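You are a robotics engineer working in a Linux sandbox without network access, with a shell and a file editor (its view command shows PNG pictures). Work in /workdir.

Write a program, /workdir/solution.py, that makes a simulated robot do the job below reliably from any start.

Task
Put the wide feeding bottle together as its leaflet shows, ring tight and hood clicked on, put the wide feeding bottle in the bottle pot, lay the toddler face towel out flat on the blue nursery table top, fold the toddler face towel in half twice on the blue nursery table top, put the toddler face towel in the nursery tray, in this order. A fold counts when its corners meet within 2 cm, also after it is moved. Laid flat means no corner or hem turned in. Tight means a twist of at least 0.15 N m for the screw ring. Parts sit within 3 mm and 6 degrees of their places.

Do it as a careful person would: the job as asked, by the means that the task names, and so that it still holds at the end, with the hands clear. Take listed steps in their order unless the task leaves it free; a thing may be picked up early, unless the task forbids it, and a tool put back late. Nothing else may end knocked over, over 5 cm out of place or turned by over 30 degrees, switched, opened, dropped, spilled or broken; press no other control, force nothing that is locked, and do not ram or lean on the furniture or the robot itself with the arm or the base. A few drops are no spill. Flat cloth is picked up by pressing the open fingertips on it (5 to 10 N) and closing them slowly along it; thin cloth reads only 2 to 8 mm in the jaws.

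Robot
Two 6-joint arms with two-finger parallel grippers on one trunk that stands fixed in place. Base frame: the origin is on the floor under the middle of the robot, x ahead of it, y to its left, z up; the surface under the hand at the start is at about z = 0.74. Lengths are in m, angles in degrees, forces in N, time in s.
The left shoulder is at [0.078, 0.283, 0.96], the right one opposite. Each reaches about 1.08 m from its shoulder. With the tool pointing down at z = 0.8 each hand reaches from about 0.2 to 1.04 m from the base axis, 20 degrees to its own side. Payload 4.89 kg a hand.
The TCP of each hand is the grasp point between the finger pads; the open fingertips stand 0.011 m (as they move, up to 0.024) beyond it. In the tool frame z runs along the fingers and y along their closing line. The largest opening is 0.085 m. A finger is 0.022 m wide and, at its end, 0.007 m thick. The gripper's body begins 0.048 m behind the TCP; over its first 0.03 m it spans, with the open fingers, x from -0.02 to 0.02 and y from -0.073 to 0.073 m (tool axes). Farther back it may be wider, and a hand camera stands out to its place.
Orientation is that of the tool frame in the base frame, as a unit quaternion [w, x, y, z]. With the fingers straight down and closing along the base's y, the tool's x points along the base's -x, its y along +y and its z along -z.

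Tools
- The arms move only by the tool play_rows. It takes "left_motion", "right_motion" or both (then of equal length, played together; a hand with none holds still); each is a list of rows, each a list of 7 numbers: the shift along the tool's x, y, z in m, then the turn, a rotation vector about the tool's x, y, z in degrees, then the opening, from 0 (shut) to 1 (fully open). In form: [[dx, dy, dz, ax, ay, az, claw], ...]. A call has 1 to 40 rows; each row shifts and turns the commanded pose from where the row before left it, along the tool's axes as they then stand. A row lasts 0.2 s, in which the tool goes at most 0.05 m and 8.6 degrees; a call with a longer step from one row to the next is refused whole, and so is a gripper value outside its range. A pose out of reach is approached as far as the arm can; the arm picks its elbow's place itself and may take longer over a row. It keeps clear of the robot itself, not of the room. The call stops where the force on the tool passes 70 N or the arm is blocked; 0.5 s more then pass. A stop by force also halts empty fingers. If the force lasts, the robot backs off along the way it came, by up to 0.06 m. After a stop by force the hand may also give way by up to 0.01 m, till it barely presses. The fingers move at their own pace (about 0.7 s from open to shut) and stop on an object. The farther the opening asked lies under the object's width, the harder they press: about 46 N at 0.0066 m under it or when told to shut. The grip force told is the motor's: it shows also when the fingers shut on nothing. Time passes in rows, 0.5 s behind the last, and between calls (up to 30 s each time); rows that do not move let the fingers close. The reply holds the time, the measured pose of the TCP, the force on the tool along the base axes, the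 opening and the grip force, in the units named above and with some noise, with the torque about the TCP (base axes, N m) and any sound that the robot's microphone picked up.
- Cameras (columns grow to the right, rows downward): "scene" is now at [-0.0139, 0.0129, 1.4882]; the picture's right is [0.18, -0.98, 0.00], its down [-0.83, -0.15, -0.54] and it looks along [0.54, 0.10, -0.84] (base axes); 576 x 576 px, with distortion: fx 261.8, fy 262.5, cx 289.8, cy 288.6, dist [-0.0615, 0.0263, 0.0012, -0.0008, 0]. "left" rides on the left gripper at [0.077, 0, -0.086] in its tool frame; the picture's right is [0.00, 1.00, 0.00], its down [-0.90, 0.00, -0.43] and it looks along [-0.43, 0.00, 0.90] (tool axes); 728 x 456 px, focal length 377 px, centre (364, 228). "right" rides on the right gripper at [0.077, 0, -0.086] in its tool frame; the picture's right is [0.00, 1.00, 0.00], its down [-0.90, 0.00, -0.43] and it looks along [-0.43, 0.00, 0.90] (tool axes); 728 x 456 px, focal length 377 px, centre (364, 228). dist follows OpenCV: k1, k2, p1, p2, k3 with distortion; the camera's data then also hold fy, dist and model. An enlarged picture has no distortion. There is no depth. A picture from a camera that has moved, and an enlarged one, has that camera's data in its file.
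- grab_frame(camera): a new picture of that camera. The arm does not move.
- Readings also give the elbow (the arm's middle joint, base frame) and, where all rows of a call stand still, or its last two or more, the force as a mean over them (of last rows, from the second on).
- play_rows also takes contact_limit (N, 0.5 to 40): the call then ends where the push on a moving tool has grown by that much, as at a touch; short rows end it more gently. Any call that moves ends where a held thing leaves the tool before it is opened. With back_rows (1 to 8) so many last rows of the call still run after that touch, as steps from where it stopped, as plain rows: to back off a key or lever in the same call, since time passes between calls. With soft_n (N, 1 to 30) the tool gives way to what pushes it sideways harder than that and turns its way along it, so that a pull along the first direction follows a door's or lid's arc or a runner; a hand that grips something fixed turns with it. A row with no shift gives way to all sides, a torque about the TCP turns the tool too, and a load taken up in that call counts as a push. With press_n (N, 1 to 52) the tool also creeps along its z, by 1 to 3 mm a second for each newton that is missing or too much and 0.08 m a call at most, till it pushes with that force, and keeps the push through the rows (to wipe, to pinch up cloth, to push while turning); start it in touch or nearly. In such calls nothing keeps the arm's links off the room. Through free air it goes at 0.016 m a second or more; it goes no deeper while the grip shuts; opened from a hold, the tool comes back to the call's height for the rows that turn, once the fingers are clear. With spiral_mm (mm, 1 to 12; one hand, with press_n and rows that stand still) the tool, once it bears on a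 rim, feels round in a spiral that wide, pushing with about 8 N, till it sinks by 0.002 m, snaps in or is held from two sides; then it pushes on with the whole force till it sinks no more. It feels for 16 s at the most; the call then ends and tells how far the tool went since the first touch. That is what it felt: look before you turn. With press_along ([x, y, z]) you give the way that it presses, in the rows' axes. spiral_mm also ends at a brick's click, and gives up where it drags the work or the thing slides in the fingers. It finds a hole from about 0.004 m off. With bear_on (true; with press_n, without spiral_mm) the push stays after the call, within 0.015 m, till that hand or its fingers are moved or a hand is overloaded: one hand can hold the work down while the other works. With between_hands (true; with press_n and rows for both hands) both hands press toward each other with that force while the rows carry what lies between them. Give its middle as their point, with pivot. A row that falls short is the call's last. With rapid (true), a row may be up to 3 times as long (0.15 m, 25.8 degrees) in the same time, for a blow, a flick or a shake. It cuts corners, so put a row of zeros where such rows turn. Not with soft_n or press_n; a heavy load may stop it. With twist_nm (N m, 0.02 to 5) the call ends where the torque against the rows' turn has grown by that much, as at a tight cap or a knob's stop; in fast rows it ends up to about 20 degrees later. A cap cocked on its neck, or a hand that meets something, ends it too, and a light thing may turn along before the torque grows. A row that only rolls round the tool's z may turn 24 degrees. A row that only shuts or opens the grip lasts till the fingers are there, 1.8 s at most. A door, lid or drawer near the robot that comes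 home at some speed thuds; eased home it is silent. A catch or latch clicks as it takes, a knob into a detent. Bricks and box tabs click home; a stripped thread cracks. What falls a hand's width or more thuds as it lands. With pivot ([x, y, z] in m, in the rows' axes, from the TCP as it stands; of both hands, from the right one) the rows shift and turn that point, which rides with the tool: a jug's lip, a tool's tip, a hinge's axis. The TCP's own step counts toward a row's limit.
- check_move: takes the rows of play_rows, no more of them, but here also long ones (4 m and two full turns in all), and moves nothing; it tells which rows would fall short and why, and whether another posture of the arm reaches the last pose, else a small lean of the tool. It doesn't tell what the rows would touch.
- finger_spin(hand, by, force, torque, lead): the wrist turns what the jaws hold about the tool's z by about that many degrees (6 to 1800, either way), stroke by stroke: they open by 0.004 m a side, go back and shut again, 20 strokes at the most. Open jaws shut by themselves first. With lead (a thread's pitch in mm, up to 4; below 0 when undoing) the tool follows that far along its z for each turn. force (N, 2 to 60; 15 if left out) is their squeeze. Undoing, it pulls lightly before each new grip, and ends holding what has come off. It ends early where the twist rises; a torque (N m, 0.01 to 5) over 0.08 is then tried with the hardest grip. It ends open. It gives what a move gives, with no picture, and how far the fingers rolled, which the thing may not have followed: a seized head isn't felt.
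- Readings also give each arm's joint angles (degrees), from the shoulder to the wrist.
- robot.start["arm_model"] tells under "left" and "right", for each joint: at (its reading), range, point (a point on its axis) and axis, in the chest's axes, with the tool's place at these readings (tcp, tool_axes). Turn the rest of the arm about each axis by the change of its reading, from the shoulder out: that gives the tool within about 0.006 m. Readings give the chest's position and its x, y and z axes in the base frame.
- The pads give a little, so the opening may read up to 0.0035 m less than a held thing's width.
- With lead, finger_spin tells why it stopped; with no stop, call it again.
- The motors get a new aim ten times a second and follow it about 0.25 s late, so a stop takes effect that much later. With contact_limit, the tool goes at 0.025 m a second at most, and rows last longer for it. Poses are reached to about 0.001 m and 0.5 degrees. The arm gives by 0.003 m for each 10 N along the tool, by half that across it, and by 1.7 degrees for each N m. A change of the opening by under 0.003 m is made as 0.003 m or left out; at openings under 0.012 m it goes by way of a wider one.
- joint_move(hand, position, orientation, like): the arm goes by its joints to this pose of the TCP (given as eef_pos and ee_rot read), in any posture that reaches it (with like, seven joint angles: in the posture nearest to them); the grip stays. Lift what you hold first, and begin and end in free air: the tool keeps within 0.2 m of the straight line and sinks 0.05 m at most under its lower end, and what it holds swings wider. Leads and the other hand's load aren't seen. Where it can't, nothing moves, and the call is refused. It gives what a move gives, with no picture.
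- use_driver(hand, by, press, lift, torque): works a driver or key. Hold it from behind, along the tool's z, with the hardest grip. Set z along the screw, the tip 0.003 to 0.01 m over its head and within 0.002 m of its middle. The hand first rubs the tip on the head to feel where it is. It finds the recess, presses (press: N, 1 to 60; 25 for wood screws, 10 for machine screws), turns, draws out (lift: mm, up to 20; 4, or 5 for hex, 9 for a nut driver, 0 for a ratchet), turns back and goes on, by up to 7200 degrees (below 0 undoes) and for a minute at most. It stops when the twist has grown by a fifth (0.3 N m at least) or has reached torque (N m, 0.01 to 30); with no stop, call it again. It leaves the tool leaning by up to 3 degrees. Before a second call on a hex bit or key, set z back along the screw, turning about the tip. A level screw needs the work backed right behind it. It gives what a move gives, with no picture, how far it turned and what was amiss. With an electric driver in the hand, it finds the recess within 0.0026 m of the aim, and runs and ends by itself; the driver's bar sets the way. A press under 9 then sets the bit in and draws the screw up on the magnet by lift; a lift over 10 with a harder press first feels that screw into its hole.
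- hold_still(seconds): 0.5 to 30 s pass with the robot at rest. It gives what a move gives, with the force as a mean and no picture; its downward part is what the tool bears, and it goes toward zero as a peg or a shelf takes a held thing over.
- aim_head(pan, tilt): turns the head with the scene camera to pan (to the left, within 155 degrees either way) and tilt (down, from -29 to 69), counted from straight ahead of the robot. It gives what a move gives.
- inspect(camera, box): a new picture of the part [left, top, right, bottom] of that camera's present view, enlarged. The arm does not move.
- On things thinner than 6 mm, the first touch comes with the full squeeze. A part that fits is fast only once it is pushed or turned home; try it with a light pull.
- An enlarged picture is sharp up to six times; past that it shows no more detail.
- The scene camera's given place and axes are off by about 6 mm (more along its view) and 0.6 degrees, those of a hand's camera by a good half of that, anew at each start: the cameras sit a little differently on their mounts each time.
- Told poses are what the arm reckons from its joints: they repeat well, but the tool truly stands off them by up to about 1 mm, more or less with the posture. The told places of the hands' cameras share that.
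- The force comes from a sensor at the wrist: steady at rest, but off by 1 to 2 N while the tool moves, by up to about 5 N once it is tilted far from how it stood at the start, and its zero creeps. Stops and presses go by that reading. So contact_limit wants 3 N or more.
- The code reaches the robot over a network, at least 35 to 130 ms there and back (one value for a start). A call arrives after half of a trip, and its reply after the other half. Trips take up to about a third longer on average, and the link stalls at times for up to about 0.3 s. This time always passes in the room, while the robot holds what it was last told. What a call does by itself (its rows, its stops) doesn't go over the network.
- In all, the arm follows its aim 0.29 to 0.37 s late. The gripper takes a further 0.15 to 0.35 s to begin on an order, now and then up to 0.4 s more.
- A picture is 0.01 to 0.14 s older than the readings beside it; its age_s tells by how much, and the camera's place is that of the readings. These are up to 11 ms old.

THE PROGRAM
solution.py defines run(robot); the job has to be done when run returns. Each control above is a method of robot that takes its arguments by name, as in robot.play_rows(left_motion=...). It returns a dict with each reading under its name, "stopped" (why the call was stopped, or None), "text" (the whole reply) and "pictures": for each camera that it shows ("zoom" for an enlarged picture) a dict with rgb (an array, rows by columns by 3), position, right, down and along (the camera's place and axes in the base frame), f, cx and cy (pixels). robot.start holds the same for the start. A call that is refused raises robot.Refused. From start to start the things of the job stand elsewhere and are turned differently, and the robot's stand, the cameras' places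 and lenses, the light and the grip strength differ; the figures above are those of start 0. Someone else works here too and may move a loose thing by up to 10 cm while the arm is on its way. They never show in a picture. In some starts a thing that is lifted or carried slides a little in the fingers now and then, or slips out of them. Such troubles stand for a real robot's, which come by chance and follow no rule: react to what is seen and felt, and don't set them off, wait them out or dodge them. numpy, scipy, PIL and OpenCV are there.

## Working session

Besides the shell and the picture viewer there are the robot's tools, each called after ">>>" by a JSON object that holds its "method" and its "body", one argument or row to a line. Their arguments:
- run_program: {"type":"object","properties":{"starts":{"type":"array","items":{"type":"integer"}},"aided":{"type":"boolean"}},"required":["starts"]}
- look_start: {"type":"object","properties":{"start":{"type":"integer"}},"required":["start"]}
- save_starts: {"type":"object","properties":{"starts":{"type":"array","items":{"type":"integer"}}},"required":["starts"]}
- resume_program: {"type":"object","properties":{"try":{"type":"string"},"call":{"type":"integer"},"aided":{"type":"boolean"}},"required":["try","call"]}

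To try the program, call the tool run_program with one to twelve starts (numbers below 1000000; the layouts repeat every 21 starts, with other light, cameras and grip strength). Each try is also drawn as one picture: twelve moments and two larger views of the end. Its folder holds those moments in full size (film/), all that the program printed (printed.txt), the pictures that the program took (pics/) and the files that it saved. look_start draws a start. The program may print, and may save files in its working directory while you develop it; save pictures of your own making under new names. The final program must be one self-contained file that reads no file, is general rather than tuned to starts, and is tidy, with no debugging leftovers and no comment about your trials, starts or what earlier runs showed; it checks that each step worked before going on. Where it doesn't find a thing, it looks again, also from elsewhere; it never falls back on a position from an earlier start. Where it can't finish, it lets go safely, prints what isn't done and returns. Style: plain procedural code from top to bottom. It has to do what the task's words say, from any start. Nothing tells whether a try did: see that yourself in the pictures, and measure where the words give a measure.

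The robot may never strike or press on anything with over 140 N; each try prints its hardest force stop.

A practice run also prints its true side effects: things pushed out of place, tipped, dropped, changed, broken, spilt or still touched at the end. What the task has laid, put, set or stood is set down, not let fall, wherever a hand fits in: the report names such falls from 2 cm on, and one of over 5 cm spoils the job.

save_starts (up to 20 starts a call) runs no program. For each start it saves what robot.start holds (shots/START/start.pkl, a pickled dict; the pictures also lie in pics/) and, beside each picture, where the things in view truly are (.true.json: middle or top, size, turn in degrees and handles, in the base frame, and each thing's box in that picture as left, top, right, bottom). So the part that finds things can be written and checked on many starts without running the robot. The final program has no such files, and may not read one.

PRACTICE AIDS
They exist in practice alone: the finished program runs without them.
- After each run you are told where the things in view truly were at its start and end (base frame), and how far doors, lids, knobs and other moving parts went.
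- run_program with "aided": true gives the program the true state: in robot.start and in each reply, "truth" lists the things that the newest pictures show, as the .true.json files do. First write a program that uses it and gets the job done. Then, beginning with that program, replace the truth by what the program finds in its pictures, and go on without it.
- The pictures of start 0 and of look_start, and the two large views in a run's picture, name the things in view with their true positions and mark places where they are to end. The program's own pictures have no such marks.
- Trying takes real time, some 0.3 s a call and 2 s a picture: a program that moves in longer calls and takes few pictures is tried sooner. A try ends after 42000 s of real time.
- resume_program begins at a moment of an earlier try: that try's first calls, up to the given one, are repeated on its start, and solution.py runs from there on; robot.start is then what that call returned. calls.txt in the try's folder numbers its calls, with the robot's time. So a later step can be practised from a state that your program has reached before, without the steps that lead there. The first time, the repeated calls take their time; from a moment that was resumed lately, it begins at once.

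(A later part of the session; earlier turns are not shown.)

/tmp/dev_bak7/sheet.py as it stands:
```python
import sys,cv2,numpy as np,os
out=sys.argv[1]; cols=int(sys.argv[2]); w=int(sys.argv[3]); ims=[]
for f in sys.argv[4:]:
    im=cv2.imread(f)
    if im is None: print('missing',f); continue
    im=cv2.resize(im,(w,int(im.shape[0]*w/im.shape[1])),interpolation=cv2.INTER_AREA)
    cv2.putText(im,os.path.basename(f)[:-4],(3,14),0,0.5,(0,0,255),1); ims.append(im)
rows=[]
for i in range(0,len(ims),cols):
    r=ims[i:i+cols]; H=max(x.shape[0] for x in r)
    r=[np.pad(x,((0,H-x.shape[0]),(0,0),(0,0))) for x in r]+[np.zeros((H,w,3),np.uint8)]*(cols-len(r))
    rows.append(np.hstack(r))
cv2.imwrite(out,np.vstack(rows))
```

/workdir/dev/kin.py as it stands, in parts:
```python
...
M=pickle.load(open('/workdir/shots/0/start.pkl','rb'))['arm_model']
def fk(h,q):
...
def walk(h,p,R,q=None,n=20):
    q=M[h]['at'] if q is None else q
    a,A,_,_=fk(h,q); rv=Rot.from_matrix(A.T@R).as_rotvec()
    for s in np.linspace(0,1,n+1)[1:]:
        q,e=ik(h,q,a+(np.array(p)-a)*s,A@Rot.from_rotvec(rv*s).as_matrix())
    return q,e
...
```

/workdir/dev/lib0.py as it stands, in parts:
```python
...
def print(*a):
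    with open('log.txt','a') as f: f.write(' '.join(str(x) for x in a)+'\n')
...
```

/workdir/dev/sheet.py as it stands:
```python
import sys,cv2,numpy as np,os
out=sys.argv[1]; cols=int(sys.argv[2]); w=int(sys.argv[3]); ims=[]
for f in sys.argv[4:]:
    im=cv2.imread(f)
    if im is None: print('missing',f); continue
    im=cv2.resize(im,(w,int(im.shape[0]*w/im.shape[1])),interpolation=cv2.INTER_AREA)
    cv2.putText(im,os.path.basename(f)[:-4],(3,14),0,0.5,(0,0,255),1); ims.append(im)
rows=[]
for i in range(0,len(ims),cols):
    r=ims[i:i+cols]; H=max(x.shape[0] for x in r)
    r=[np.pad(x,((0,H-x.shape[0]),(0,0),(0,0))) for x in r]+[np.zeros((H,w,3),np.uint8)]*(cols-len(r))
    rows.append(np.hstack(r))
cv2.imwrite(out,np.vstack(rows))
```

```bash
cd /workdir; cat dev/s4_bottle.py
```

```text
# ---------------------------------------------------------------- the bottle

def room_at(xy, z, yaw, gap, but=()):
    """The least distance between a hand that points down and the things on the table."""
    discs = [((0, side * across), radius, over) for side in (-1, 1) for across, radius, over in
             ((gap / 2 + 0.004, 0.012, -0.022), (gap / 2 + 0.016, 0.017, 0.012), (0.053, 0.022, 0.043))]
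    discs += [((0, 0), 0.045, 0.07), ((-0.077, 0), 0.04, 0.055)]
    room = 1.0
    for offset, radius, over in discs:
        centre, height = xy + turned(offset, yaw), z + over - TABLE
        for name in PLACE:
            if name not in but and height < height_of(name) + (0.03 if name == 'basket' else 0.004):
                room = min(room, gap_to(name, centre) - radius + (LEAFLET_LEAN * height if name == 'leaflet' else 0))
    return room


def grip_yaws(hand, name):
    """Two yaws at right angles between which the hand can roll round a part; the second is None without the room."""
    yaws = np.arange(-120, 121, 15)
    part = PARTS[name]
    rooms = np.array([room_at(PLACE[name][:2], TABLE + part['hold'], yaw, part['wide'], [name]) for yaw in yaws])
    sweeps = np.array([rooms[first:first + 7].min() for first in range(len(yaws) - 6)])
    best = np.argmax(np.minimum(sweeps, 0.012) - 2e-5 * np.abs(yaws[:-6]))
    if sweeps[best] > 0.004 and hand == 'right':
        return yaws[best], yaws[best + 6]
    return yaws[np.argmax(np.minimum(rooms, 0.015) - 2e-5 * np.abs(yaws))], None


def free_spot(name, hand, near):
    """A place on the table, in reach of this hand and the right one, with room all round for the hand."""
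    spots = grid(SCENE['middle'], 0.35, 0.01).reshape(-1, 2)
    spots = spots[(inside_table(spots) > 0.07) & (np.maximum(reach(hand, spots), reach('right', spots)) < 0.8)
                  & (reach('right', spots) > 0.36)]
    if 'leaflet' in PLACE:
        spots = spots[(PLACE['leaflet'][:2] - spots) @ heading(PLACE['leaflet'][2]) > 0.07]
    if len(spots) == 0:
        raise GiveUp('no part of the table top is in reach')
    room = np.zeros(len(spots))
    for other in PLACE:
        if other != name:
            tall = other == 'bottle' or name == 'bottle' and other in PARTS
            room = np.minimum(room, gap_to(other, spots) - (0.135 if tall else 0.085))
    return spots[np.argmax(room - 0.02 * np.linalg.norm(spots - near, axis=1))]


def holds(hand):
    least, most = PARTS[HELD[hand][0]]['reads']
    return least < jaws(hand) < most


def lose(robot, hand):
    """Forgets a part that is no longer properly in the jaws."""
    PLACE.pop(HELD.pop(hand)[0], None)
    go(robot, hand, to(gap=0.06))


def release(robot, hand, gap):
    HELD.pop(hand, None)
    go(robot, hand, to(gap=gap), to(z=AIM[hand][2] + 0.03, step=0.015), to(z=max(TRAVEL, AIM[hand][2] + 0.03)))


def carry(robot, hand, xy, yaw, over):
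    """Takes the held part to a place, its foot at least that high over the table. Tells if it is still held."""
    start = AIM[hand][:2]
    way = start + np.linspace(0, 1, 30)[:, None] * (xy - start)
    passed = [height_of(name) + SLIDE + 0.005 for name in PLACE if name != 'leaflet' and gap_to(name, way).min() < 0.11]
    z = TABLE + HELD[hand][1] + max([over] + passed)
    park(robot, [other for other in HANDS if other != hand])
    rise = [to(z=min(z, AIM[hand][2] + 0.015), step=0.008), to(z=z, step=0.035)] if AIM[hand][2] < z else []
    stopped = go(robot, hand, *rise, to(xy, z, yaw, step=0.04), to())
    if stopped and holds(hand):
        stopped = go(robot, hand, to(z=z), to(xy, z, yaw), to())
    if stopped or not holds(hand):
        lose(robot, hand)
    return hand in HELD


def set_down(robot, hand):
    """Stands the held part on a free spot of the table."""
    name, hold = HELD[hand]
    spot = free_spot(name, hand, AIM[hand][:2])
    if carry(robot, hand, spot, 0, SLIDE + 0.01):
        go(robot, hand, to(z=TABLE + hold + SLIDE))
        go(robot, hand, to(z=TABLE + hold - 0.004, step=0.004), contact_limit=4)
        PLACE[name] = np.r_[tcp(hand)[:2], 0]
        release(robot, hand, FULLY_OPEN if name == 'sleeve' else 0.07)


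def close_on(robot, name, centred):
    """Finds a standing part and shuts a hand on it; with centred, from two sides in turn, which puts it on the
    hand's axis. Gives the hand and, if the part was centred, its place."""
    part = PARTS[name]
    hold = TABLE + part['hold'] + (0.004 if name == 'bottle' and 'teat' in MOUNTED else 0)
    for _ in range(6):
        if name not in PLACE:
            search(robot, name)
        expected = PLACE[name][:2].copy()
        hand = 'right' if reach('right', expected) < max(0.85, reach('left', expected)) else 'left'
        travel(robot, hand, expected, grip_yaws(hand, name)[0], part['wide'], TRAVEL + 0.02 * (name == 'bottle'))
        if not glance(robot, hand, name):
            del PLACE[name]
            continue
        xy = PLACE[name][:2]
        if np.linalg.norm(xy - expected) > 0.045:
            continue
        first, second = grip_yaws(hand, name)
        go(robot, hand, to(xy, yaw=first), to(z=max(hold + 0.02, 0.825, TABLE + height_of(name) + 0.025)))
        if go(robot, hand, to(z=hold, step=0.005), contact_limit=6):
            continue
        if find_near(hand_view(robot, hand, xy, 0.3), name, xy, 0.003)[0] < 0.2:
            continue
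        line_up(robot, hand, tcp(hand)[:2], hold)
        place = None
        if centred and second is not None:
            go(robot, hand, to(gap=part['snug']))
            before, across = tcp(hand)[:2], heading(first + 90)
            go(robot, hand, to(gap=part['wide']), to(yaw=second, turn=23), to(), to(gap=0))
            place = tcp(hand)[:2] + across * ((before - tcp(hand)[:2]) @ across)
        else:
            go(robot, hand, to(gap=0))
        HELD[hand] = (name, tcp(hand)[2] - TABLE)
        if holds(hand):
            del PLACE[name]
            return hand, place
        release(robot, hand, part['wide'])
    raise GiveUp(f'the {name} could not be gripped')


def fetch(robot, name):
    """Takes a part centred in the right hand, first moving it to where that can be done. Gives its place."""
    for _ in range(4):
        hand, place = close_on(robot, name, True)
        if place is not None:
            return place
        set_down(robot, hand)
    raise GiveUp(f'there is no room to centre the {name}')


def centre_bottle(robot):
    """Finds the bottle's axis by the fingers, which also lines up what lies on its neck."""
    PLACE['bottle'] = np.r_[fetch(robot, 'bottle'), 0]
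    SCENE['axis'], SCENE['yaw'] = PLACE['bottle'][:2].copy(), AIM['right'][3]
    release(robot, 'right', PARTS['bottle']['wide'])


def stand_bottle_clear(robot):
    """Moves the bottle to where the hand can get at each of the other parts without touching it."""
    if 'bottle' not in PLACE:
        search(robot, 'bottle')
    crowded = any(name not in PLACE or gap_to(name, PLACE['bottle'][:2]) < 0.125 for name in PARTS if name != 'bottle')
    if crowded or reach('right', PLACE['bottle']) > 0.8:
        set_down(robot, close_on(robot, 'bottle', False)[0])
    centre_bottle(robot)


def bring_over_bottle(robot, name):
    """Fetches a part and holds it just over the bottle, on its axis, with the hand turned as it was when it found
    that axis. Gives the hand's place for that, or None."""
    place, yaw = fetch(robot, name), SCENE['yaw']
    off = turned(place - tcp('right')[:2], yaw - AIM['right'][3])
    if 'bottle' not in PLACE or np.linalg.norm(PLACE['bottle'][:2] - SCENE['axis']) > 0.012:
        set_down(robot, 'right')
        centre_bottle(robot)
        return None
    target = SCENE['axis'] - off
    if not carry(robot, 'right', target, yaw, 0):
        return None
    if find_near(hand_view(robot, 'right'), 'bottle', SCENE['axis'], 0.003)[0] < 0.15:
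        set_down(robot, 'right')
        search(robot, 'bottle')
        centre_bottle(robot)
        return None
    line_up(robot, 'right', target)
    return target


def over_seat(name):
    """How far the foot of the part in the right hand is over its seat."""
    return tcp('right')[2] - HELD['right'][1] - TABLE - PARTS[name]['seat']


def rock(robot):
    """Rocks the held part round on its foot under a light push, so that a rim under it guides it to the middle."""
    xy = AIM['right'][:2]
    leans = [to(xy, tilt=tilt, lean=lean) for tilt, lean in 5 * heading(np.arange(0, 721, 45))]
    go(robot, 'right', *leans, to(xy), to(), press_n=5, pivot=[0, 0, float(HELD['right'][1])])


def lower_to_seat(robot, name, target, clear, slack):
    """Lowers the held part by touch from that far over its seat; where it lands on a rim, it rocks it and then tries
    close by."""
    seat = TABLE + PARTS[name]['seat'] + HELD['right'][1]
    go(robot, 'right', to(z=seat + clear, step=0.005), contact_limit=4)
    for shift in [np.zeros(2), *(0.0012 * heading(np.arange(0, 360, 90))), *(0.0022 * heading(np.arange(45, 360, 90)))]:
        line_up(robot, 'right', target + shift)
        touched = go(robot, 'right', to(z=seat - 0.007, step=0.003), contact_limit=4)
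        if not touched or not holds('right'):
            return False
        before = 1.0
        while slack < over_seat(name) < before - 0.0015:
            before = over_seat(name)
            rock(robot)
        if over_seat(name) < slack:
            return True
        go(robot, 'right', to(z=tcp('right')[2] + 0.003), to(), to())
    return False


def seen_on_bottle(robot, name):
    view = hand_view(robot, 'right')
    fit, xy = find_near(view, name, SCENE['axis'], 0.009, PARTS[name]['seat'])
    return fit > 0.35 and np.linalg.norm(xy - SCENE['axis']) < 0.009


def note_mounted(name):
    MOUNTED.append(name)
    PLACE.pop(name, None)
    LOOKS['bottle'].update(LOOKS[name])
    ROUND['bottle'] += [(height + PARTS[name]['seat'], radius) for height, radius in ROUND[name]]


def take_back(robot):
    """After a part did not go on: puts it down again, if it is still held, and finds the bottle's axis anew."""
    if 'right' in HELD:
        go(robot, 'right', to(z=TABLE + HELD['right'][1] + height_of('bottle') + SLIDE, step=0.015))
        set_down(robot, 'right')
    centre_bottle(robot)


def level_sleeve(robot):
    """Squeezes a sleeve level that has stuck askew on the bottle's shoulder, so that it slides on down."""
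    fit, xy = find_near(hand_view(robot, 'right'), 'sleeve', SCENE['axis'], 0.03, 0.068)
    if fit > 0.35:
        go(robot, 'right', to(xy, yaw=SCENE['yaw'], gap=FULLY_OPEN), to(z=0.875))
        go(robot, 'right', to(z=0.828, step=0.005), contact_limit=4)
        go(robot, 'right', to(gap=0.05), to(gap=0.08), to(yaw=SCENE['yaw'] - 90, turn=23), to(), to(gap=0.05))
        PLACE['bottle'][:2] = xy
        release(robot, 'right', 0.08)


def mount_sleeve(robot):
    """The soft sleeve is held squashed, so the jaws let it round out as it passes the neck and then the body."""
    for _ in range(4):
        if bring_over_bottle(robot, 'sleeve') is None:
            continue
        hold = TABLE + HELD['right'][1]
        if go(robot, 'right', to(z=hold + 0.107, step=0.005), contact_limit=3):
            take_back(robot)
            continue
        easing = [to(gap=gap) for gap in (0.033, 0.038, 0.042, 0.046)]
        go(robot, 'right', *easing, to(z=hold + 0.082, step=0.005), contact_limit=4)
        if jaws('right') < 0.055 or go(robot, 'right', to(z=0.81, step=0.005), contact_limit=4):
            z, yaw = AIM['right'][2:4]
            easing = [to(z=z - 0.003 * row, yaw=yaw - 8 * row, gap=0.047 + 0.003 * row) for row in range(1, 5)]
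            go(robot, 'right', *easing, contact_limit=4)
        release(robot, 'right', 0.075)
        LOOKS['bottle'].update(LOOKS['sleeve'])
        if not seen_on_bottle(robot, 'sleeve'):
            level_sleeve(robot)
            centre_bottle(robot)
        if seen_on_bottle(robot, 'sleeve'):
            return note_mounted('sleeve')
        PLACE.pop('sleeve', None)
    raise GiveUp('the sleeve did not slide down the bottle')


def mount_on_neck(robot, name):
    for _ in range(4):
        target = bring_over_bottle(robot, name)
        if target is None:
            continue
        if lower_to_seat(robot, name, target, 0.018, 0.007 if name == 'teat' else 0.004):
            release(robot, 'right', 0.055)
            if seen_on_bottle(robot, name):
                return note_mounted(name)
        take_back(robot)
    raise GiveUp(f'the {name} did not go onto the bottle')


def start_ring(robot):
    """Puts the ring over the teat and turns it onto the thread until it lifts the bottle. Gives how far it turned."""
    for _ in range(4):
        target = bring_over_bottle(robot, 'ring')
        if target is None:
            continue
        for _ in range(3):
            if not lower_to_seat(robot, 'ring', target, 0.02, 0.003):
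                break
            go(robot, 'right', to(yaw=max(SCENE['yaw'] - 200, -130), turn=20), press_n=8)
            foot = tcp('right')[2]
            before = find_near(hand_view(robot, 'right'), 'sleeve', SCENE['axis'], 0.006, 0.011)[1]
            go(robot, 'right', to(z=foot + 0.02, step=0.007), to())
            after = find_near(hand_view(robot, 'right'), 'sleeve', SCENE['axis'], 0.012, 0.031)[1]
            if holds('right') and np.linalg.norm(after - before) < 0.004:
                HELD['right'] = ('ring', foot - TABLE)
                del PLACE['bottle']
                return SCENE['yaw'] - AIM['right'][3]
            go(robot, 'right', to(yaw=SCENE['yaw'], turn=23))
        take_back(robot)
    raise GiveUp('the ring did not take the thread')


def turn_ring(robot, degrees):
    """Screws the ring on by that much, or off if below 0, stroke by stroke. Gives how far it went before it stuck."""
    done = 0.0
    while abs(degrees - done) > 1:
        stroke = np.clip(degrees - done, -330, 280)
        first = 150 if stroke > 0 else 190 + stroke
        go(robot, 'right', to(gap=0.062), to(yaw=first, turn=23), to(), to(gap=0))
        end = to(z=AIM['right'][2] - PITCH * stroke / 360, yaw=first - stroke, turn=12 if stroke > 0 else 20)
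        stuck = go(robot, 'right', end, **{'twist_nm': 0.25} if stroke > 0 else {})
        done += first - AIM['right'][3]
        if stuck:
            break
    return done


def reseat_ring(robot, turns):
    """Unscrews a ring that has jammed, stirs the teat and the vent to the middle with it and starts it anew."""
    turn_ring(robot, -turns - 50)
    xy, z = AIM['right'][:2], AIM['right'][2]
    stirring = [to(xy + 0.003 * heading(angle)) for angle in range(0, 721, 45)]
    go(robot, 'right', to(z=z + 0.0025), to(), *stirring, to(xy), to(z=z - 0.0015), to())
    go(robot, 'right', to(), to(yaw=AIM['right'][3] - 90, turn=15), press_n=4)
    return 90


def tighten_ring(robot, turns):
    """The left hand takes the bottle's body from the side, in the air, and the right hand screws the ring home. A ring
    that sticks long before the end of its thread has jammed on a vent that lies askew."""
    hold = HELD['right'][1]
    body, yaw, tilt = np.array([0.55, -0.05, 0.98]), -75, -80
    along = tool_axes([0, 0, 0, yaw, tilt, 0])[:, 2]
    near, far = body - 0.07 * along, body - 0.15 * along + [0, 0, 0.04]
    top = body[2] + hold - 0.062
    go(robot, 'right', to(z=top, step=0.035), to(body, step=0.04))
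    if not holds('right'):
        raise GiveUp('the bottle slipped out of the hand')
    go(robot, 'left', to(far, far[2], yaw, FULLY_OPEN, tilt, step=0.08, turn=18), to(), rapid=True)
    go(robot, 'left', to(near, near[2], tilt=tilt), to(body, body[2], tilt=tilt, step=0.02), to(), to(gap=0))
    gripped, tight = 0.044 < jaws('left') < 0.06, False
    for attempt in range(6 * gripped):
        if attempt:
            turns = reseat_ring(robot, turns if turns < 1.4 * THREAD else 0)
        turns += turn_ring(robot, 1.5 * THREAD - turns)
        tight = 0.8 * THREAD < turns < 1.4 * THREAD and holds('right')
        if tight:
            break
    hold -= top - tcp('right')[2]
    HELD['right'] = ('ring', hold)
    go(robot, 'left', to(gap=FULLY_OPEN), to(near, near[2], tilt=tilt, step=0.025), to(far, far[2], tilt=tilt))
    park(robot, ['left'])
    go(robot, 'right', to(SCENE['axis'], yaw=0), to(z=TABLE + hold + SLIDE, step=0.04))
    go(robot, 'right', to(z=TABLE + hold - 0.015, step=0.004), contact_limit=4)
    SCENE['axis'] = tcp('right')[:2]
    PLACE['bottle'] = np.r_[SCENE['axis'], 0]
    release(robot, 'right', 0.07)
    if not tight:
        raise GiveUp('the ring did not come tight')
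    PARTS['ring']['seat'] -= PITCH * THREAD / 360
    PARTS['bottle'].update(hold=0.118, wide=0.070, snug=0.046, reads=PARTS['ring']['reads'])
    if not seen_on_bottle(robot, 'ring'):
        raise GiveUp('the bottle does not stand where it was put')
    note_mounted('ring')


def mount_hood(robot):
    for _ in range(4):
        target = bring_over_bottle(robot, 'hood')
        if target is None:
            continue
        if lower_to_seat(robot, 'hood', target, 0.02, 0.006):
            for force in (35, 45, 52):
                heard = READING['text']
                go(robot, 'right', *[to()] * 4, press_n=force)
                if any(sound in heard + READING['text'] for sound in ('snap', 'click')):
                    note_mounted('hood')
                    HELD['right'] = ('hood', tcp('right')[2] - TABLE)
                    go(robot, 'right', to(z=tcp('right')[2] + 0.002))
                    del PLACE['bottle']
                    return
        take_back(robot)
    raise GiveUp('the hood did not click on')


def way_aside():
    """A way along the table's front edge that takes the pot off the towel's patch, or None if it is off it."""
    pot = PLACE.pop('pot')
    middle = towel_place(*TOWEL)[0]
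    PLACE['pot'], pot = pot, pot[:2].copy()
    forward = heading(SCENE['edge'][2])
    front = pot - forward * (inside_table(pot) - 0.042)
    best = (abs((pot - middle) @ across(forward)) + 0.04, None)
    for shift in np.arange(-0.45, 0.45, 0.01) if best[0] < 0.28 else ():
        spot = front + shift * across(forward)
        passed = np.r_[np.linspace(pot, front, 10)[1:], np.linspace(front, spot, 30)]
        aside = min(abs((spot - middle) @ across(forward)), 0.33) - 0.02 * abs(shift) - 0.005 * (shift > 0)
        free = all(gap_to(name, passed).min() > 0.04 for name in OBLONG if name in PLACE)
        if free and aside > best[0] and 0.26 < reach('right', spot) < 0.84:
            best = (aside, [pot, front, spot])
    return best[1]


def slide_pot(robot, way):
    """Draws the pot along a way by the bottle, which the right hand holds in it."""
    z, beyond = tcp('right')[2], way[-1] + 0.005 * unit(way[-1] - way[-2])
    go(robot, 'right', to(z=z + 0.003), *[to(spot, step=0.012) for spot in (*way[1:-1], beyond, way[-1])], to())
    go(robot, 'right', to(z=z - 0.004, step=0.003), contact_limit=4)
    PLACE['pot'][:2] = way[-1]


def put_in_pot(robot):
    """Stands the bottle in the pot, and slides that aside if it is in the towel's way. Gives the way that it went."""
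    hold = HELD['right'][1]
    for _ in range(5):
        if 'pot' not in PLACE:
            search(robot, 'pot')
        pot = PLACE['pot'][:2]
        if not carry(robot, 'right', pot + (0.05, 0), 0, 0.075):
            raise GiveUp('the bottle slipped out of the hand')
        if not glance(robot, 'right', 'pot'):
            del PLACE['pot']
            continue
        pot = PLACE['pot'][:2]
        go(robot, 'right', to(pot, step=0.03), to())
        touched = go(robot, 'right', to(z=TABLE + hold - 0.008, step=0.005), contact_limit=4)
        view = hand_view(robot, 'right')
        if touched and tcp('right')[2] < TABLE + hold + SLIDE and find_near(view, 'pot', pot, 0.006)[0] > 0.25:
            PLACE.pop('bottle', None)
            way = way_aside()
            if way:
                slide_pot(robot, way)
            release(robot, 'right', 0.075)
            MOUNTED.append('bottle')
            LOOKS['pot'].update(white=1, beige=1, pink=1)
            ROUND['pot'] += ROUND['bottle']
            return way
    raise GiveUp('the bottle did not go into the pot')


def return_pot(robot, way):
    """Slides the pot back to where it stood."""
    for _ in range(5):
        if 'pot' not in PLACE:
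            search(robot, 'pot')
        travel(robot, 'right', PLACE['pot'][:2], 0, 0.08, 0.98)
        if not glance(robot, 'right', 'pot'):
            del PLACE['pot']
            continue
        pot = PLACE['pot'][:2].copy()
        if np.linalg.norm(pot - way[0]) < 0.02:
            return
        go(robot, 'right', to(pot), to(z=0.935))
        if not go(robot, 'right', to(z=TABLE + 0.142, step=0.005), contact_limit=4):
            go(robot, 'right', to(gap=0))
            HELD['right'] = ('hood', 0.142)
            if holds('right'):
                slide_pot(robot, way[::-1] if np.linalg.norm(pot - way[0]) > 0.06 else [pot, way[0]])
        release(robot, 'right', 0.08)
    raise GiveUp('the pot is not back in its place')


def assemble_bottle(robot):
    stand_bottle_clear(robot)
    mount_sleeve(robot)
    centre_bottle(robot)
    mount_on_neck(robot, 'vent')
    mount_on_neck(robot, 'teat')
    centre_bottle(robot)
    tighten_ring(robot, start_ring(robot))
    mount_hood(robot)
```

```bash
cd /workdir; ls runs; ls runs/008_start12 | head -50; ls runs/008_start12/pics | head -5; grep -h -A0 HANG runs/008_start*/log.txt | head -40
```

```text
003_start0
004_start0
005_start0
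005_start12
005_start6
006_start0
007_start0
007_start12
007_start13
007_start15
007_start16
007_start2
007_start3
007_start6
007_start8
008_start0
008_start10
008_start12
008_start13
008_start16
008_start17
008_start18
008_start19
008_start2
008_start20
008_start3
008_start6
009_start0
009_start13
009_start18
009_start3
009_start6
009_start9
010_start9
011_start9
012_start0
013_start0
013_start13
013_start18
013_start3
013_start6
013_start9
014_start3
015_start3
016_start3
017_start3
018_start3
019_start3
020_start1
020_start11
020_start14
020_start16
020_start3
020_start4
020_start6
020_start8
021_start4
022_start4
023_start4
024_start21
024_start24
024_start29
024_start32
calls.txt
film.png
heap_hang.pkl
heap_hang.png
log.txt
look0.pkl
look0.png
look1.pkl
look1.png
look2.pkl
look2.png
look3.pkl
look3.png
look4.pkl
look4.png
look5.pkl
look5.png
look6.pkl
look6.png
one0_hang.pkl
one0_hang.png
one0_left.pkl
one0_left.png
one0_pre_left.pkl
one0_pre_left.png
one1_hang.pkl
one1_hang.png
one1_left.pkl
one1_left.png
one1_pre_left.pkl
one1_pre_left.png
one2_hang.pkl
one2_hang.png
one2_pre_right.pkl
one2_pre_right.png
one2_right.pkl
one2_right.png
one3_hang.pkl
one3_hang.png
one3_pre_right.pkl
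one3_pre_right.png
one3_right.pkl
one3_right.png
one4_hang.pkl
one4_hang.png
one4_pre_right.pkl
one4_pre_right.png
one4_right.pkl
one4_right.png
one5_hang.pkl
HANG [[0.665, 0.086, 0.959], [0.672, 0.089, 0.864], [0.586, 0.071, 1.051], [0.654, 0.199, 0.937]] 0.18
--
HANG [[0.573, -0.236, 1.16], [0.537, -0.153, 0.951], [0.624, -0.11, 0.805], [0.561, -0.243, 0.937]] 0.14
--
HANG [[0.738, 0.135, 1.032], [0.737, -0.131, 1.041], [0.75, -0.189, 0.952], [0.791, 0.011, 0.792]] 0.17
--
HANG [[0.738, 0.14, 1.039], [0.74, -0.127, 1.029], [0.728, -0.128, 0.761], [0.722, 0.137, 0.76]] 0.1
--
HANG [[0.739, 0.136, 1.038], [0.743, -0.126, 1.047], [0.713, -0.12, 0.761], [0.727, 0.143, 0.762]] 0.12
--
HANG [[0.737, 0.138, 1.032], [0.745, -0.126, 1.042], [0.767, -0.11, 0.744], [0.764, 0.154, 0.759]] 0.13
--
HANG [[0.745, 0.142, 1.046], [0.743, -0.131, 1.045], [0.745, -0.143, 0.77], [0.753, 0.122, 0.76]] 0.07
--
HANG [[0.576, 0.183, 1.007], [0.51, 0.114, 0.946], [0.535, 0.127, 1.104], [0.52, 0.285, 1.007]] 0.18
--
HANG [[0.538, 0.21, 1.18], [0.502, 0.22, 0.924], [0.495, 0.153, 0.823], [0.494, 0.29, 0.946]] 0.14
--
HANG [[0.489, 0.195, 0.78], [0.484, 0.197, 0.877], [0.473, 0.223, 1.147], [0.556, 0.146, 0.954]] 0.13
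--
HANG [[0.505, -0.131, 0.793], [0.533, -0.161, 0.907], [0.495, -0.186, 1.143], [0.568, -0.088, 0.965]] 0.13
--
HANG [[0.487, -0.193, 1.143], [0.455, -0.138, 0.951], [0.48, -0.109, 0.782], [0.499, -0.21, 0.885]] 0.13
--
HANG [[0.593, -0.114, 0.931], [0.458, -0.115, 1.117], [0.533, -0.221, 1.017], [0.489, -0.197, 1.142]] 0.14
--
HANG [[0.575, 0.175, 0.943], [0.442, 0.232, 1.066], [0.534, 0.119, 1.043], [0.508, 0.237, 1.055]] 0.13
--
HANG [[0.529, 0.247, 0.919], [0.444, 0.255, 0.866], [0.495, 0.24, 1.028], [0.429, 0.393, 0.932]] 0.17
--
HANG [[0.337, 0.004, 1.045], [0.327, 0.045, 0.813], [0.322, 0.169, 0.958], [0.338, 0.315, 1.034]] 0.15
--
HANG [[0.337, 0.018, 1.046], [0.335, 0.051, 0.823], [0.234, 0.288, 0.916], [0.339, 0.333, 1.058]] 0.13
--
HANG [[0.611, 0.099, 1.058], [0.584, 0.251, 1.056], [0.612, 0.274, 0.744], [0.674, 0.051, 0.765]] 0.12
--
HANG [[0.32, 0.029, 0.745], [0.328, 0.283, 0.744], [0.336, 0.301, 1.047], [0.337, 0.03, 1.047]] 0.06
--
HANG [[0.324, 0.08, 0.749], [0.343, 0.333, 0.8], [0.335, 0.3, 1.046], [0.337, 0.03, 1.048]] 0.08
--ls: cannot access 'runs/008_start12/pics': No such file or directory
```

```bash
cd /workdir; ls runs/008_start*/*_hang.png | wc -l; python3 dev/sheet.py /tmp/a.png 5 380 $(ls runs/008_start*/one*_hang.png | head -14) $(ls runs/008_start*/heap_hang.png | head -6)
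```

```text
63
```

View /tmp/a.png

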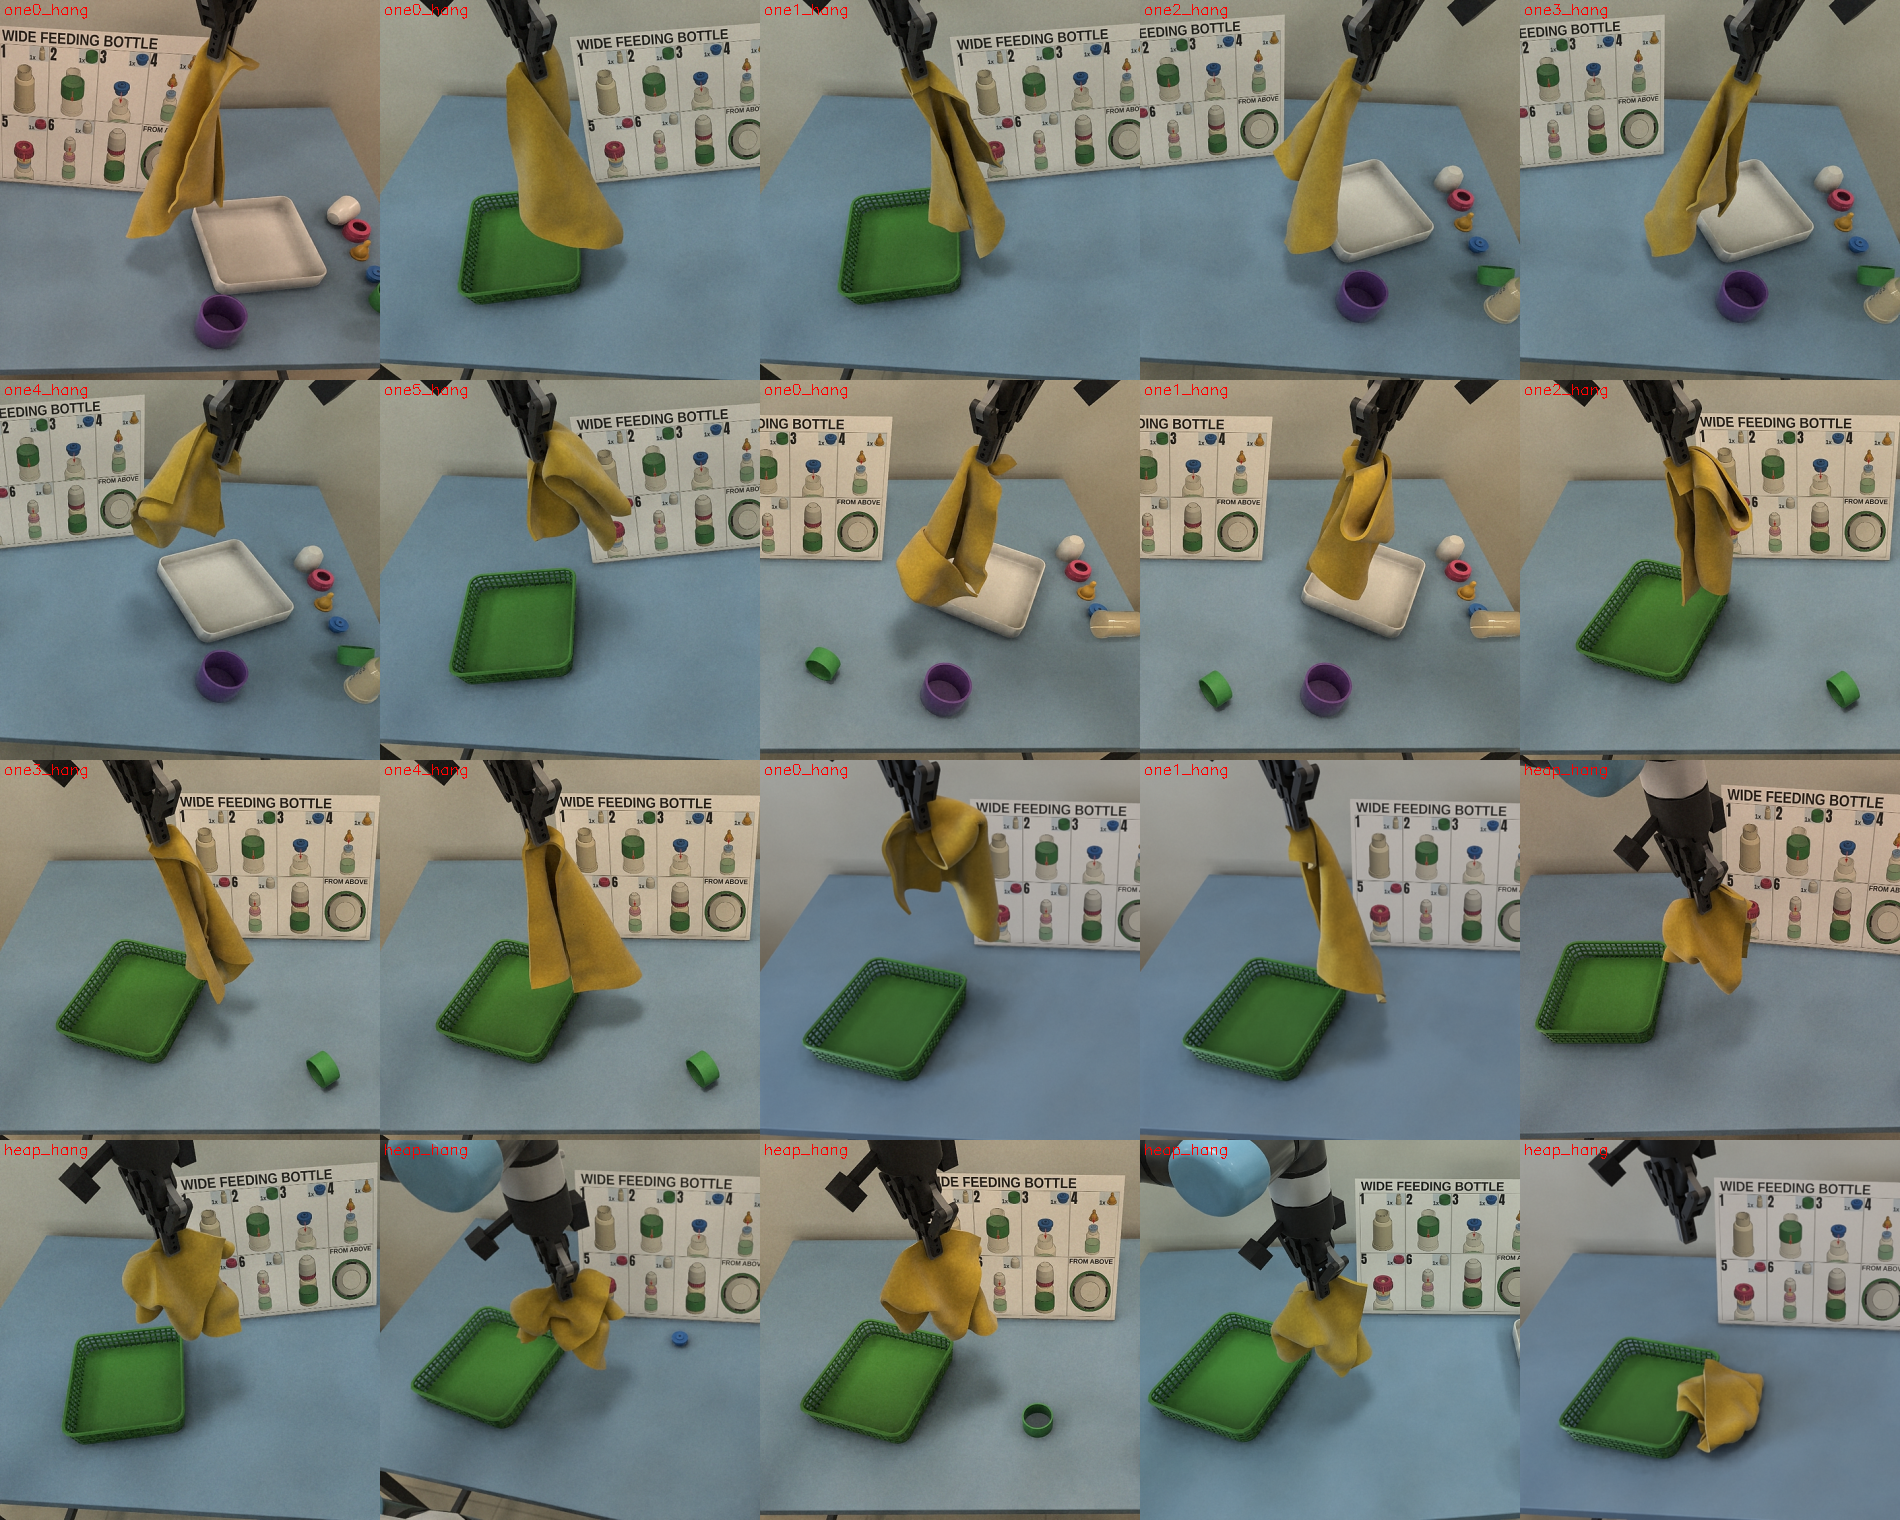

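```bash
cd /workdir; cat > /tmp/k1.py <<'E'
import sys; sys.path.insert(0,'dev')
import kin,numpy as np
from scipy.spatial.transform import Rotation as Rot
np.set_printoptions(precision=2,suppress=True,linewidth=200)
FD=np.diag([-1.,1,-1])
def ax(y,t,l=0): return Rot.from_euler('ZYX',[y,t,l],degrees=True).as_matrix()@FD
print(kin.M['left']['range'])
print('holder')
for x in (.48,.55,.62):
  for y in (-.08,.08):
    for z in (1.34,1.39):
      out=[]
      for yaw in (-45,-65):
        for t in (-15,-25,-35,-45,-55):
            q,e=kin.walk('left',[x,y,z],ax(yaw,t),n=8)
            if e<1e-3: out.append((yaw,t,q.round().tolist())); break
      print(x,y,z,out)
print('taker')
for x in (.48,.62):
  for y in (-.12,.12):
    for z in (1.0,1.28):
      for yaw in (-50,-65):
        for off in (0,.16):
            P=np.array([x,y,z])-off*np.array([np.cos(np.radians(yaw)),np.sin(np.radians(yaw)),0])
            q,e=kin.walk('left',P,ax(yaw,-80),n=10); a,A,pts,_=kin.fk('left',q)
            print(x,y,z,yaw,off,'e%.3f'%e,q.round(),'el',pts[3],'w1',pts[4],'w2',pts[5],'w3',pts[6])
E
python3 /tmp/k1.py
```

```text
[[-170.0, 170.0], [-95.0, 112.0], [0.0, 0.0], [2.0, 164.0], [-66.0, 273.0], [-170.0, 170.0], [-175.0, 175.0]]
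holder
0.48 -0.08 1.34 [(-45, -15, [37.0, 18.0, 0.0, 44.0, 77.0, 88.0, -7.0]), (-65, -15, [35.0, 19.0, 0.0, 43.0, 74.0, 83.0, -29.0])]
0.48 -0.08 1.39 [(-45, -15, [37.0, 25.0, 0.0, 25.0, 65.0, 88.0, -7.0]), (-65, -15, [35.0, 26.0, 0.0, 23.0, 62.0, 83.0, -29.0])]
0.48 0.08 1.34 [(-45, -15, [22.0, 1.0, 0.0, 64.0, 79.0, 84.0, -22.0]), (-65, -15, [20.0, 2.0, 0.0, 62.0, 75.0, 79.0, -44.0])]
0.48 0.08 1.39 [(-45, -15, [22.0, 5.0, 0.0, 52.0, 70.0, 84.0, -22.0]), (-65, -15, [20.0, 6.0, 0.0, 49.0, 66.0, 79.0, -44.0])]
0.55 -0.08 1.34 [(-45, -15, [34.0, 28.0, 0.0, 30.0, 72.0, 87.0, -11.0]), (-65, -15, [32.0, 29.0, 0.0, 27.0, 69.0, 82.0, -32.0])]
0.55 -0.08 1.39 [(-45, -25, [33.0, 23.0, 0.0, 34.0, 81.0, 85.0, -11.0]), (-65, -25, [30.0, 25.0, 0.0, 30.0, 75.0, 76.0, -33.0])]
0.55 0.08 1.34 [(-45, -15, [19.0, 9.0, 0.0, 55.0, 78.0, 83.0, -25.0]), (-65, -15, [17.0, 11.0, 0.0, 52.0, 73.0, 79.0, -47.0])]
0.55 0.08 1.39 [(-45, -15, [19.0, 14.0, 0.0, 41.0, 68.0, 83.0, -25.0]), (-65, -15, [17.0, 16.0, 0.0, 37.0, 63.0, 79.0, -47.0])]
0.62 -0.08 1.34 [(-45, -25, [29.0, 27.0, 0.0, 35.0, 87.0, 83.0, -14.0]), (-65, -25, [27.0, 30.0, 0.0, 30.0, 80.0, 75.0, -36.0])]
0.62 -0.08 1.39 [(-45, -25, [29.0, 39.0, 0.0, 6.0, 69.0, 83.0, -14.0]), (-65, -35, [24.0, 26.0, 0.0, 34.0, 88.0, 68.0, -35.0])]
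0.62 0.08 1.34 [(-45, -15, [17.0, 19.0, 0.0, 42.0, 74.0, 83.0, -27.0]), (-65, -15, [15.0, 21.0, 0.0, 38.0, 69.0, 79.0, -49.0])]
0.62 0.08 1.39 [(-45, -15, [17.0, 26.0, 0.0, 22.0, 62.0, 83.0, -27.0]), (-65, -15, [15.0, 31.0, 0.0, 13.0, 54.0, 79.0, -49.0])]
taker
0.48 -0.12 1.0 -50 0 e0.000 [ 36.  36.   0. 120. 236.  76.  -3.] el [0.26 0.27 1.3 ] w1 [0.39 0.18 0.94] w2 [0.31 0.07 0.94] w3 [ 0.39 -0.01  1.02]
0.48 -0.12 1.0 -50 0.16 e0.000 [ 27.  28.   0. 147. 254.  68.  -4.] el [0.24 0.32 1.33] w1 [0.27 0.31 0.94] w2 [0.21 0.19 0.94] w3 [0.29 0.11 1.02]
0.48 -0.12 1.0 -65 0 e0.000 [ 28.  36.   0. 119. 233.  54.  -7.] el [0.28 0.29 1.3 ] w1 [0.42 0.22 0.94] w2 [0.36 0.11 0.94] w3 [0.42 0.01 1.02]
0.48 -0.12 1.0 -65 0.16 e0.000 [ 10.  28.   0. 145. 246.  36. -14.] el [0.26 0.38 1.34] w1 [0.3  0.37 0.95] w2 [0.28 0.25 0.95] w3 [0.35 0.15 1.02]
0.48 -0.12 1.28 -50 0 e0.000 [ 36.   7.   0. 107. 194.  76.  -3.] el [0.1  0.39 1.38] w1 [0.39 0.18 1.22] w2 [0.31 0.07 1.22] w3 [ 0.39 -0.01  1.3 ]
0.48 -0.12 1.28 -50 0.16 e0.000 [ 27. -18.   0. 129. 190.  68.  -4.] el [-0.06  0.47  1.36] w1 [0.27 0.31 1.22] w2 [0.21 0.19 1.22] w3 [0.29 0.11 1.3 ]
0.48 -0.12 1.28 -65 0 e0.000 [ 28.   7.   0. 106. 191.  54.  -7.] el [0.1  0.39 1.38] w1 [0.42 0.22 1.22] w2 [0.36 0.11 1.22] w3 [0.42 0.01 1.3 ]
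0.48 -0.12 1.28 -65 0.16 e0.000 [ 10. -16.   0. 127. 184.  36. -14.] el [-0.06  0.43  1.37] w1 [0.3  0.37 1.23] w2 [0.28 0.25 1.23] w3 [0.35 0.15 1.3 ]
0.48 0.12 1.0 -50 0 e0.000 [ -4.  28.   0. 148. 249.  38. -13.] el [0.26 0.43 1.34] w1 [0.29 0.43 0.95] w2 [0.3  0.3  0.95] w3 [0.39 0.23 1.02]
0.48 0.12 1.0 -50 0.16 e0.000 [ -57.  -53.    0.  156.   45.   19. -150.] el [-0.12  0.13  1.22] w1 [0.09 0.45 1.13] w2 [0.19 0.38 1.13] w3 [0.29 0.35 1.02]
0.48 0.12 1.0 -65 0 e0.000 [ -9.  25.   0. 145. 227.  19. -32.] el [0.24 0.44 1.34] w1 [0.31 0.45 0.96] w2 [0.33 0.33 0.96] w3 [0.42 0.25 1.02]
0.48 0.12 1.0 -65 0.16 e0.000 [ -45.  -20.    0.  145.   63.   22. -154.] el [-0.04  0.31  1.36] w1 [0.19 0.54 1.13] w2 [0.28 0.45 1.13] w3 [0.35 0.39 1.02]
0.48 0.12 1.28 -50 0 e0.000 [ -4. -19.   0. 129. 184.  38. -13.] el [-0.08  0.4   1.36] w1 [0.29 0.43 1.23] w2 [0.3  0.3  1.23] w3 [0.39 0.23 1.3 ]
0.48 0.12 1.28 -50 0.16 e0.000 [ -57.  -48.    0.  113.    7.   19. -150.] el [-0.11  0.15  1.25] w1 [0.09 0.45 1.41] w2 [0.19 0.38 1.41] w3 [0.29 0.35 1.3 ]
0.48 0.12 1.28 -65 0 e0.000 [ -9. -17.   0. 126. 166.  19. -32.] el [-0.06  0.39  1.37] w1 [0.31 0.45 1.24] w2 [0.33 0.33 1.24] w3 [0.42 0.25 1.3 ]
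0.48 0.12 1.28 -65 0.16 e0.000 [ -45.  -29.    0.  108.   16.   22. -154.] el [-0.08  0.27  1.33] w1 [0.19 0.54 1.41] w2 [0.28 0.45 1.41] w3 [0.35 0.39 1.3 ]
0.62 -0.12 1.0 -50 0 e0.000 [ 27.  43.   0. 104. 226.  67.  -4.] el [0.32 0.28 1.27] w1 [0.51 0.18 0.94] w2 [0.45 0.07 0.94] w3 [ 0.53 -0.01  1.02]
0.62 -0.12 1.0 -50 0.16 e0.000 [ 17.  32.   0. 131. 241.  58.  -6.] el [0.27 0.35 1.32] w1 [0.38 0.31 0.94] w2 [0.34 0.19 0.94] w3 [0.43 0.11 1.02]
0.62 -0.12 1.0 -65 0 e0.000 [ 21.  44.   0. 101. 221.  47.  -9.] el [0.33 0.31 1.27] w1 [0.54 0.22 0.94] w2 [0.5  0.1  0.94] w3 [0.56 0.01 1.02]
0.62 -0.12 1.0 -65 0.16 e0.000 [  6.  34.   0. 125. 230.  33. -16.] el [0.29 0.39 1.31] w1 [0.43 0.37 0.95] w2 [0.42 0.24 0.95] w3 [0.49 0.15 1.02]
0.62 -0.12 1.28 -50 0 e0.000 [ 27.  19.   0.  92. 190.  67.  -4.] el [0.18 0.35 1.36] w1 [0.51 0.18 1.22] w2 [0.45 0.07 1.22] w3 [ 0.53 -0.01  1.3 ]
0.62 -0.12 1.28 -50 0.16 e0.000 [ 17.  -2.   0. 117. 192.  58.  -6.] el [0.04 0.42 1.38] w1 [0.38 0.31 1.22] w2 [0.34 0.19 1.22] w3 [0.43 0.11 1.3 ]
0.62 -0.12 1.28 -65 0 e0.000 [ 21.  21.   0.  89. 186.  47.  -9.] el [0.2  0.36 1.36] w1 [0.54 0.22 1.22] w2 [0.5  0.1  1.22] w3 [0.56 0.01 1.3 ]
0.62 -0.12 1.28 -65 0.16 e0.000 [  6.   2.   0. 111. 185.  33. -16.] el [0.08 0.41 1.38] w1 [0.43 0.37 1.23] w2 [0.42 0.24 1.23] w3 [0.49 0.15 1.3 ]
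0.62 0.12 1.0 -50 0 e0.000 [ -2.  34.   0. 126. 233.  39. -13.] el [0.3  0.42 1.31] w1 [0.43 0.43 0.95] w2 [0.44 0.3  0.95] w3 [0.53 0.23 1.02]
0.62 0.12 1.0 -50 0.16 e0.000 [-27.  22.   0. 150. 225.  16. -37.] el [0.21 0.49 1.35] w1 [0.25 0.51 0.96] w2 [0.31 0.4  0.96] w3 [0.43 0.35 1.02]
0.62 0.12 1.0 -65 0 e0.000 [ -6.  34.   0. 122. 217.  21. -27.] el [0.3  0.44 1.31] w1 [0.46 0.46 0.95] w2 [0.47 0.33 0.95] w3 [0.56 0.25 1.02]
0.62 0.12 1.0 -65 0.16 e0.000 [ -29.    5.    0.  137.  122.   11. -110.] el [0.09 0.43 1.38] w1 [0.31 0.55 1.08] w2 [0.37 0.44 1.08] w3 [0.49 0.39 1.02]
0.62 0.12 1.28 -50 0 e0.000 [ -2.   2.   0. 112. 188.  39. -13.] el [0.08 0.41 1.38] w1 [0.43 0.43 1.23] w2 [0.44 0.3  1.23] w3 [0.53 0.23 1.3 ]
0.62 0.12 1.28 -50 0.16 e0.000 [-27. -23.   0. 129. 158.  16. -37.] el [-0.08  0.34  1.35] w1 [0.25 0.51 1.24] w2 [0.31 0.4  1.24] w3 [0.43 0.35 1.3 ]
0.62 0.12 1.28 -65 0 e0.000 [ -6.   5.   0. 107. 174.  21. -27.] el [0.1  0.42 1.38] w1 [0.46 0.46 1.23] w2 [0.47 0.33 1.23] w3 [0.56 0.25 1.3 ]
0.62 0.12 1.28 -65 0.16 e0.000 [ -29.  -15.    0.  107.   72.   11. -110.] el [-0.04  0.36  1.37] w1 [0.31 0.55 1.36] w2 [0.37 0.44 1.36] w3 [0.49 0.39 1.3 ]
```

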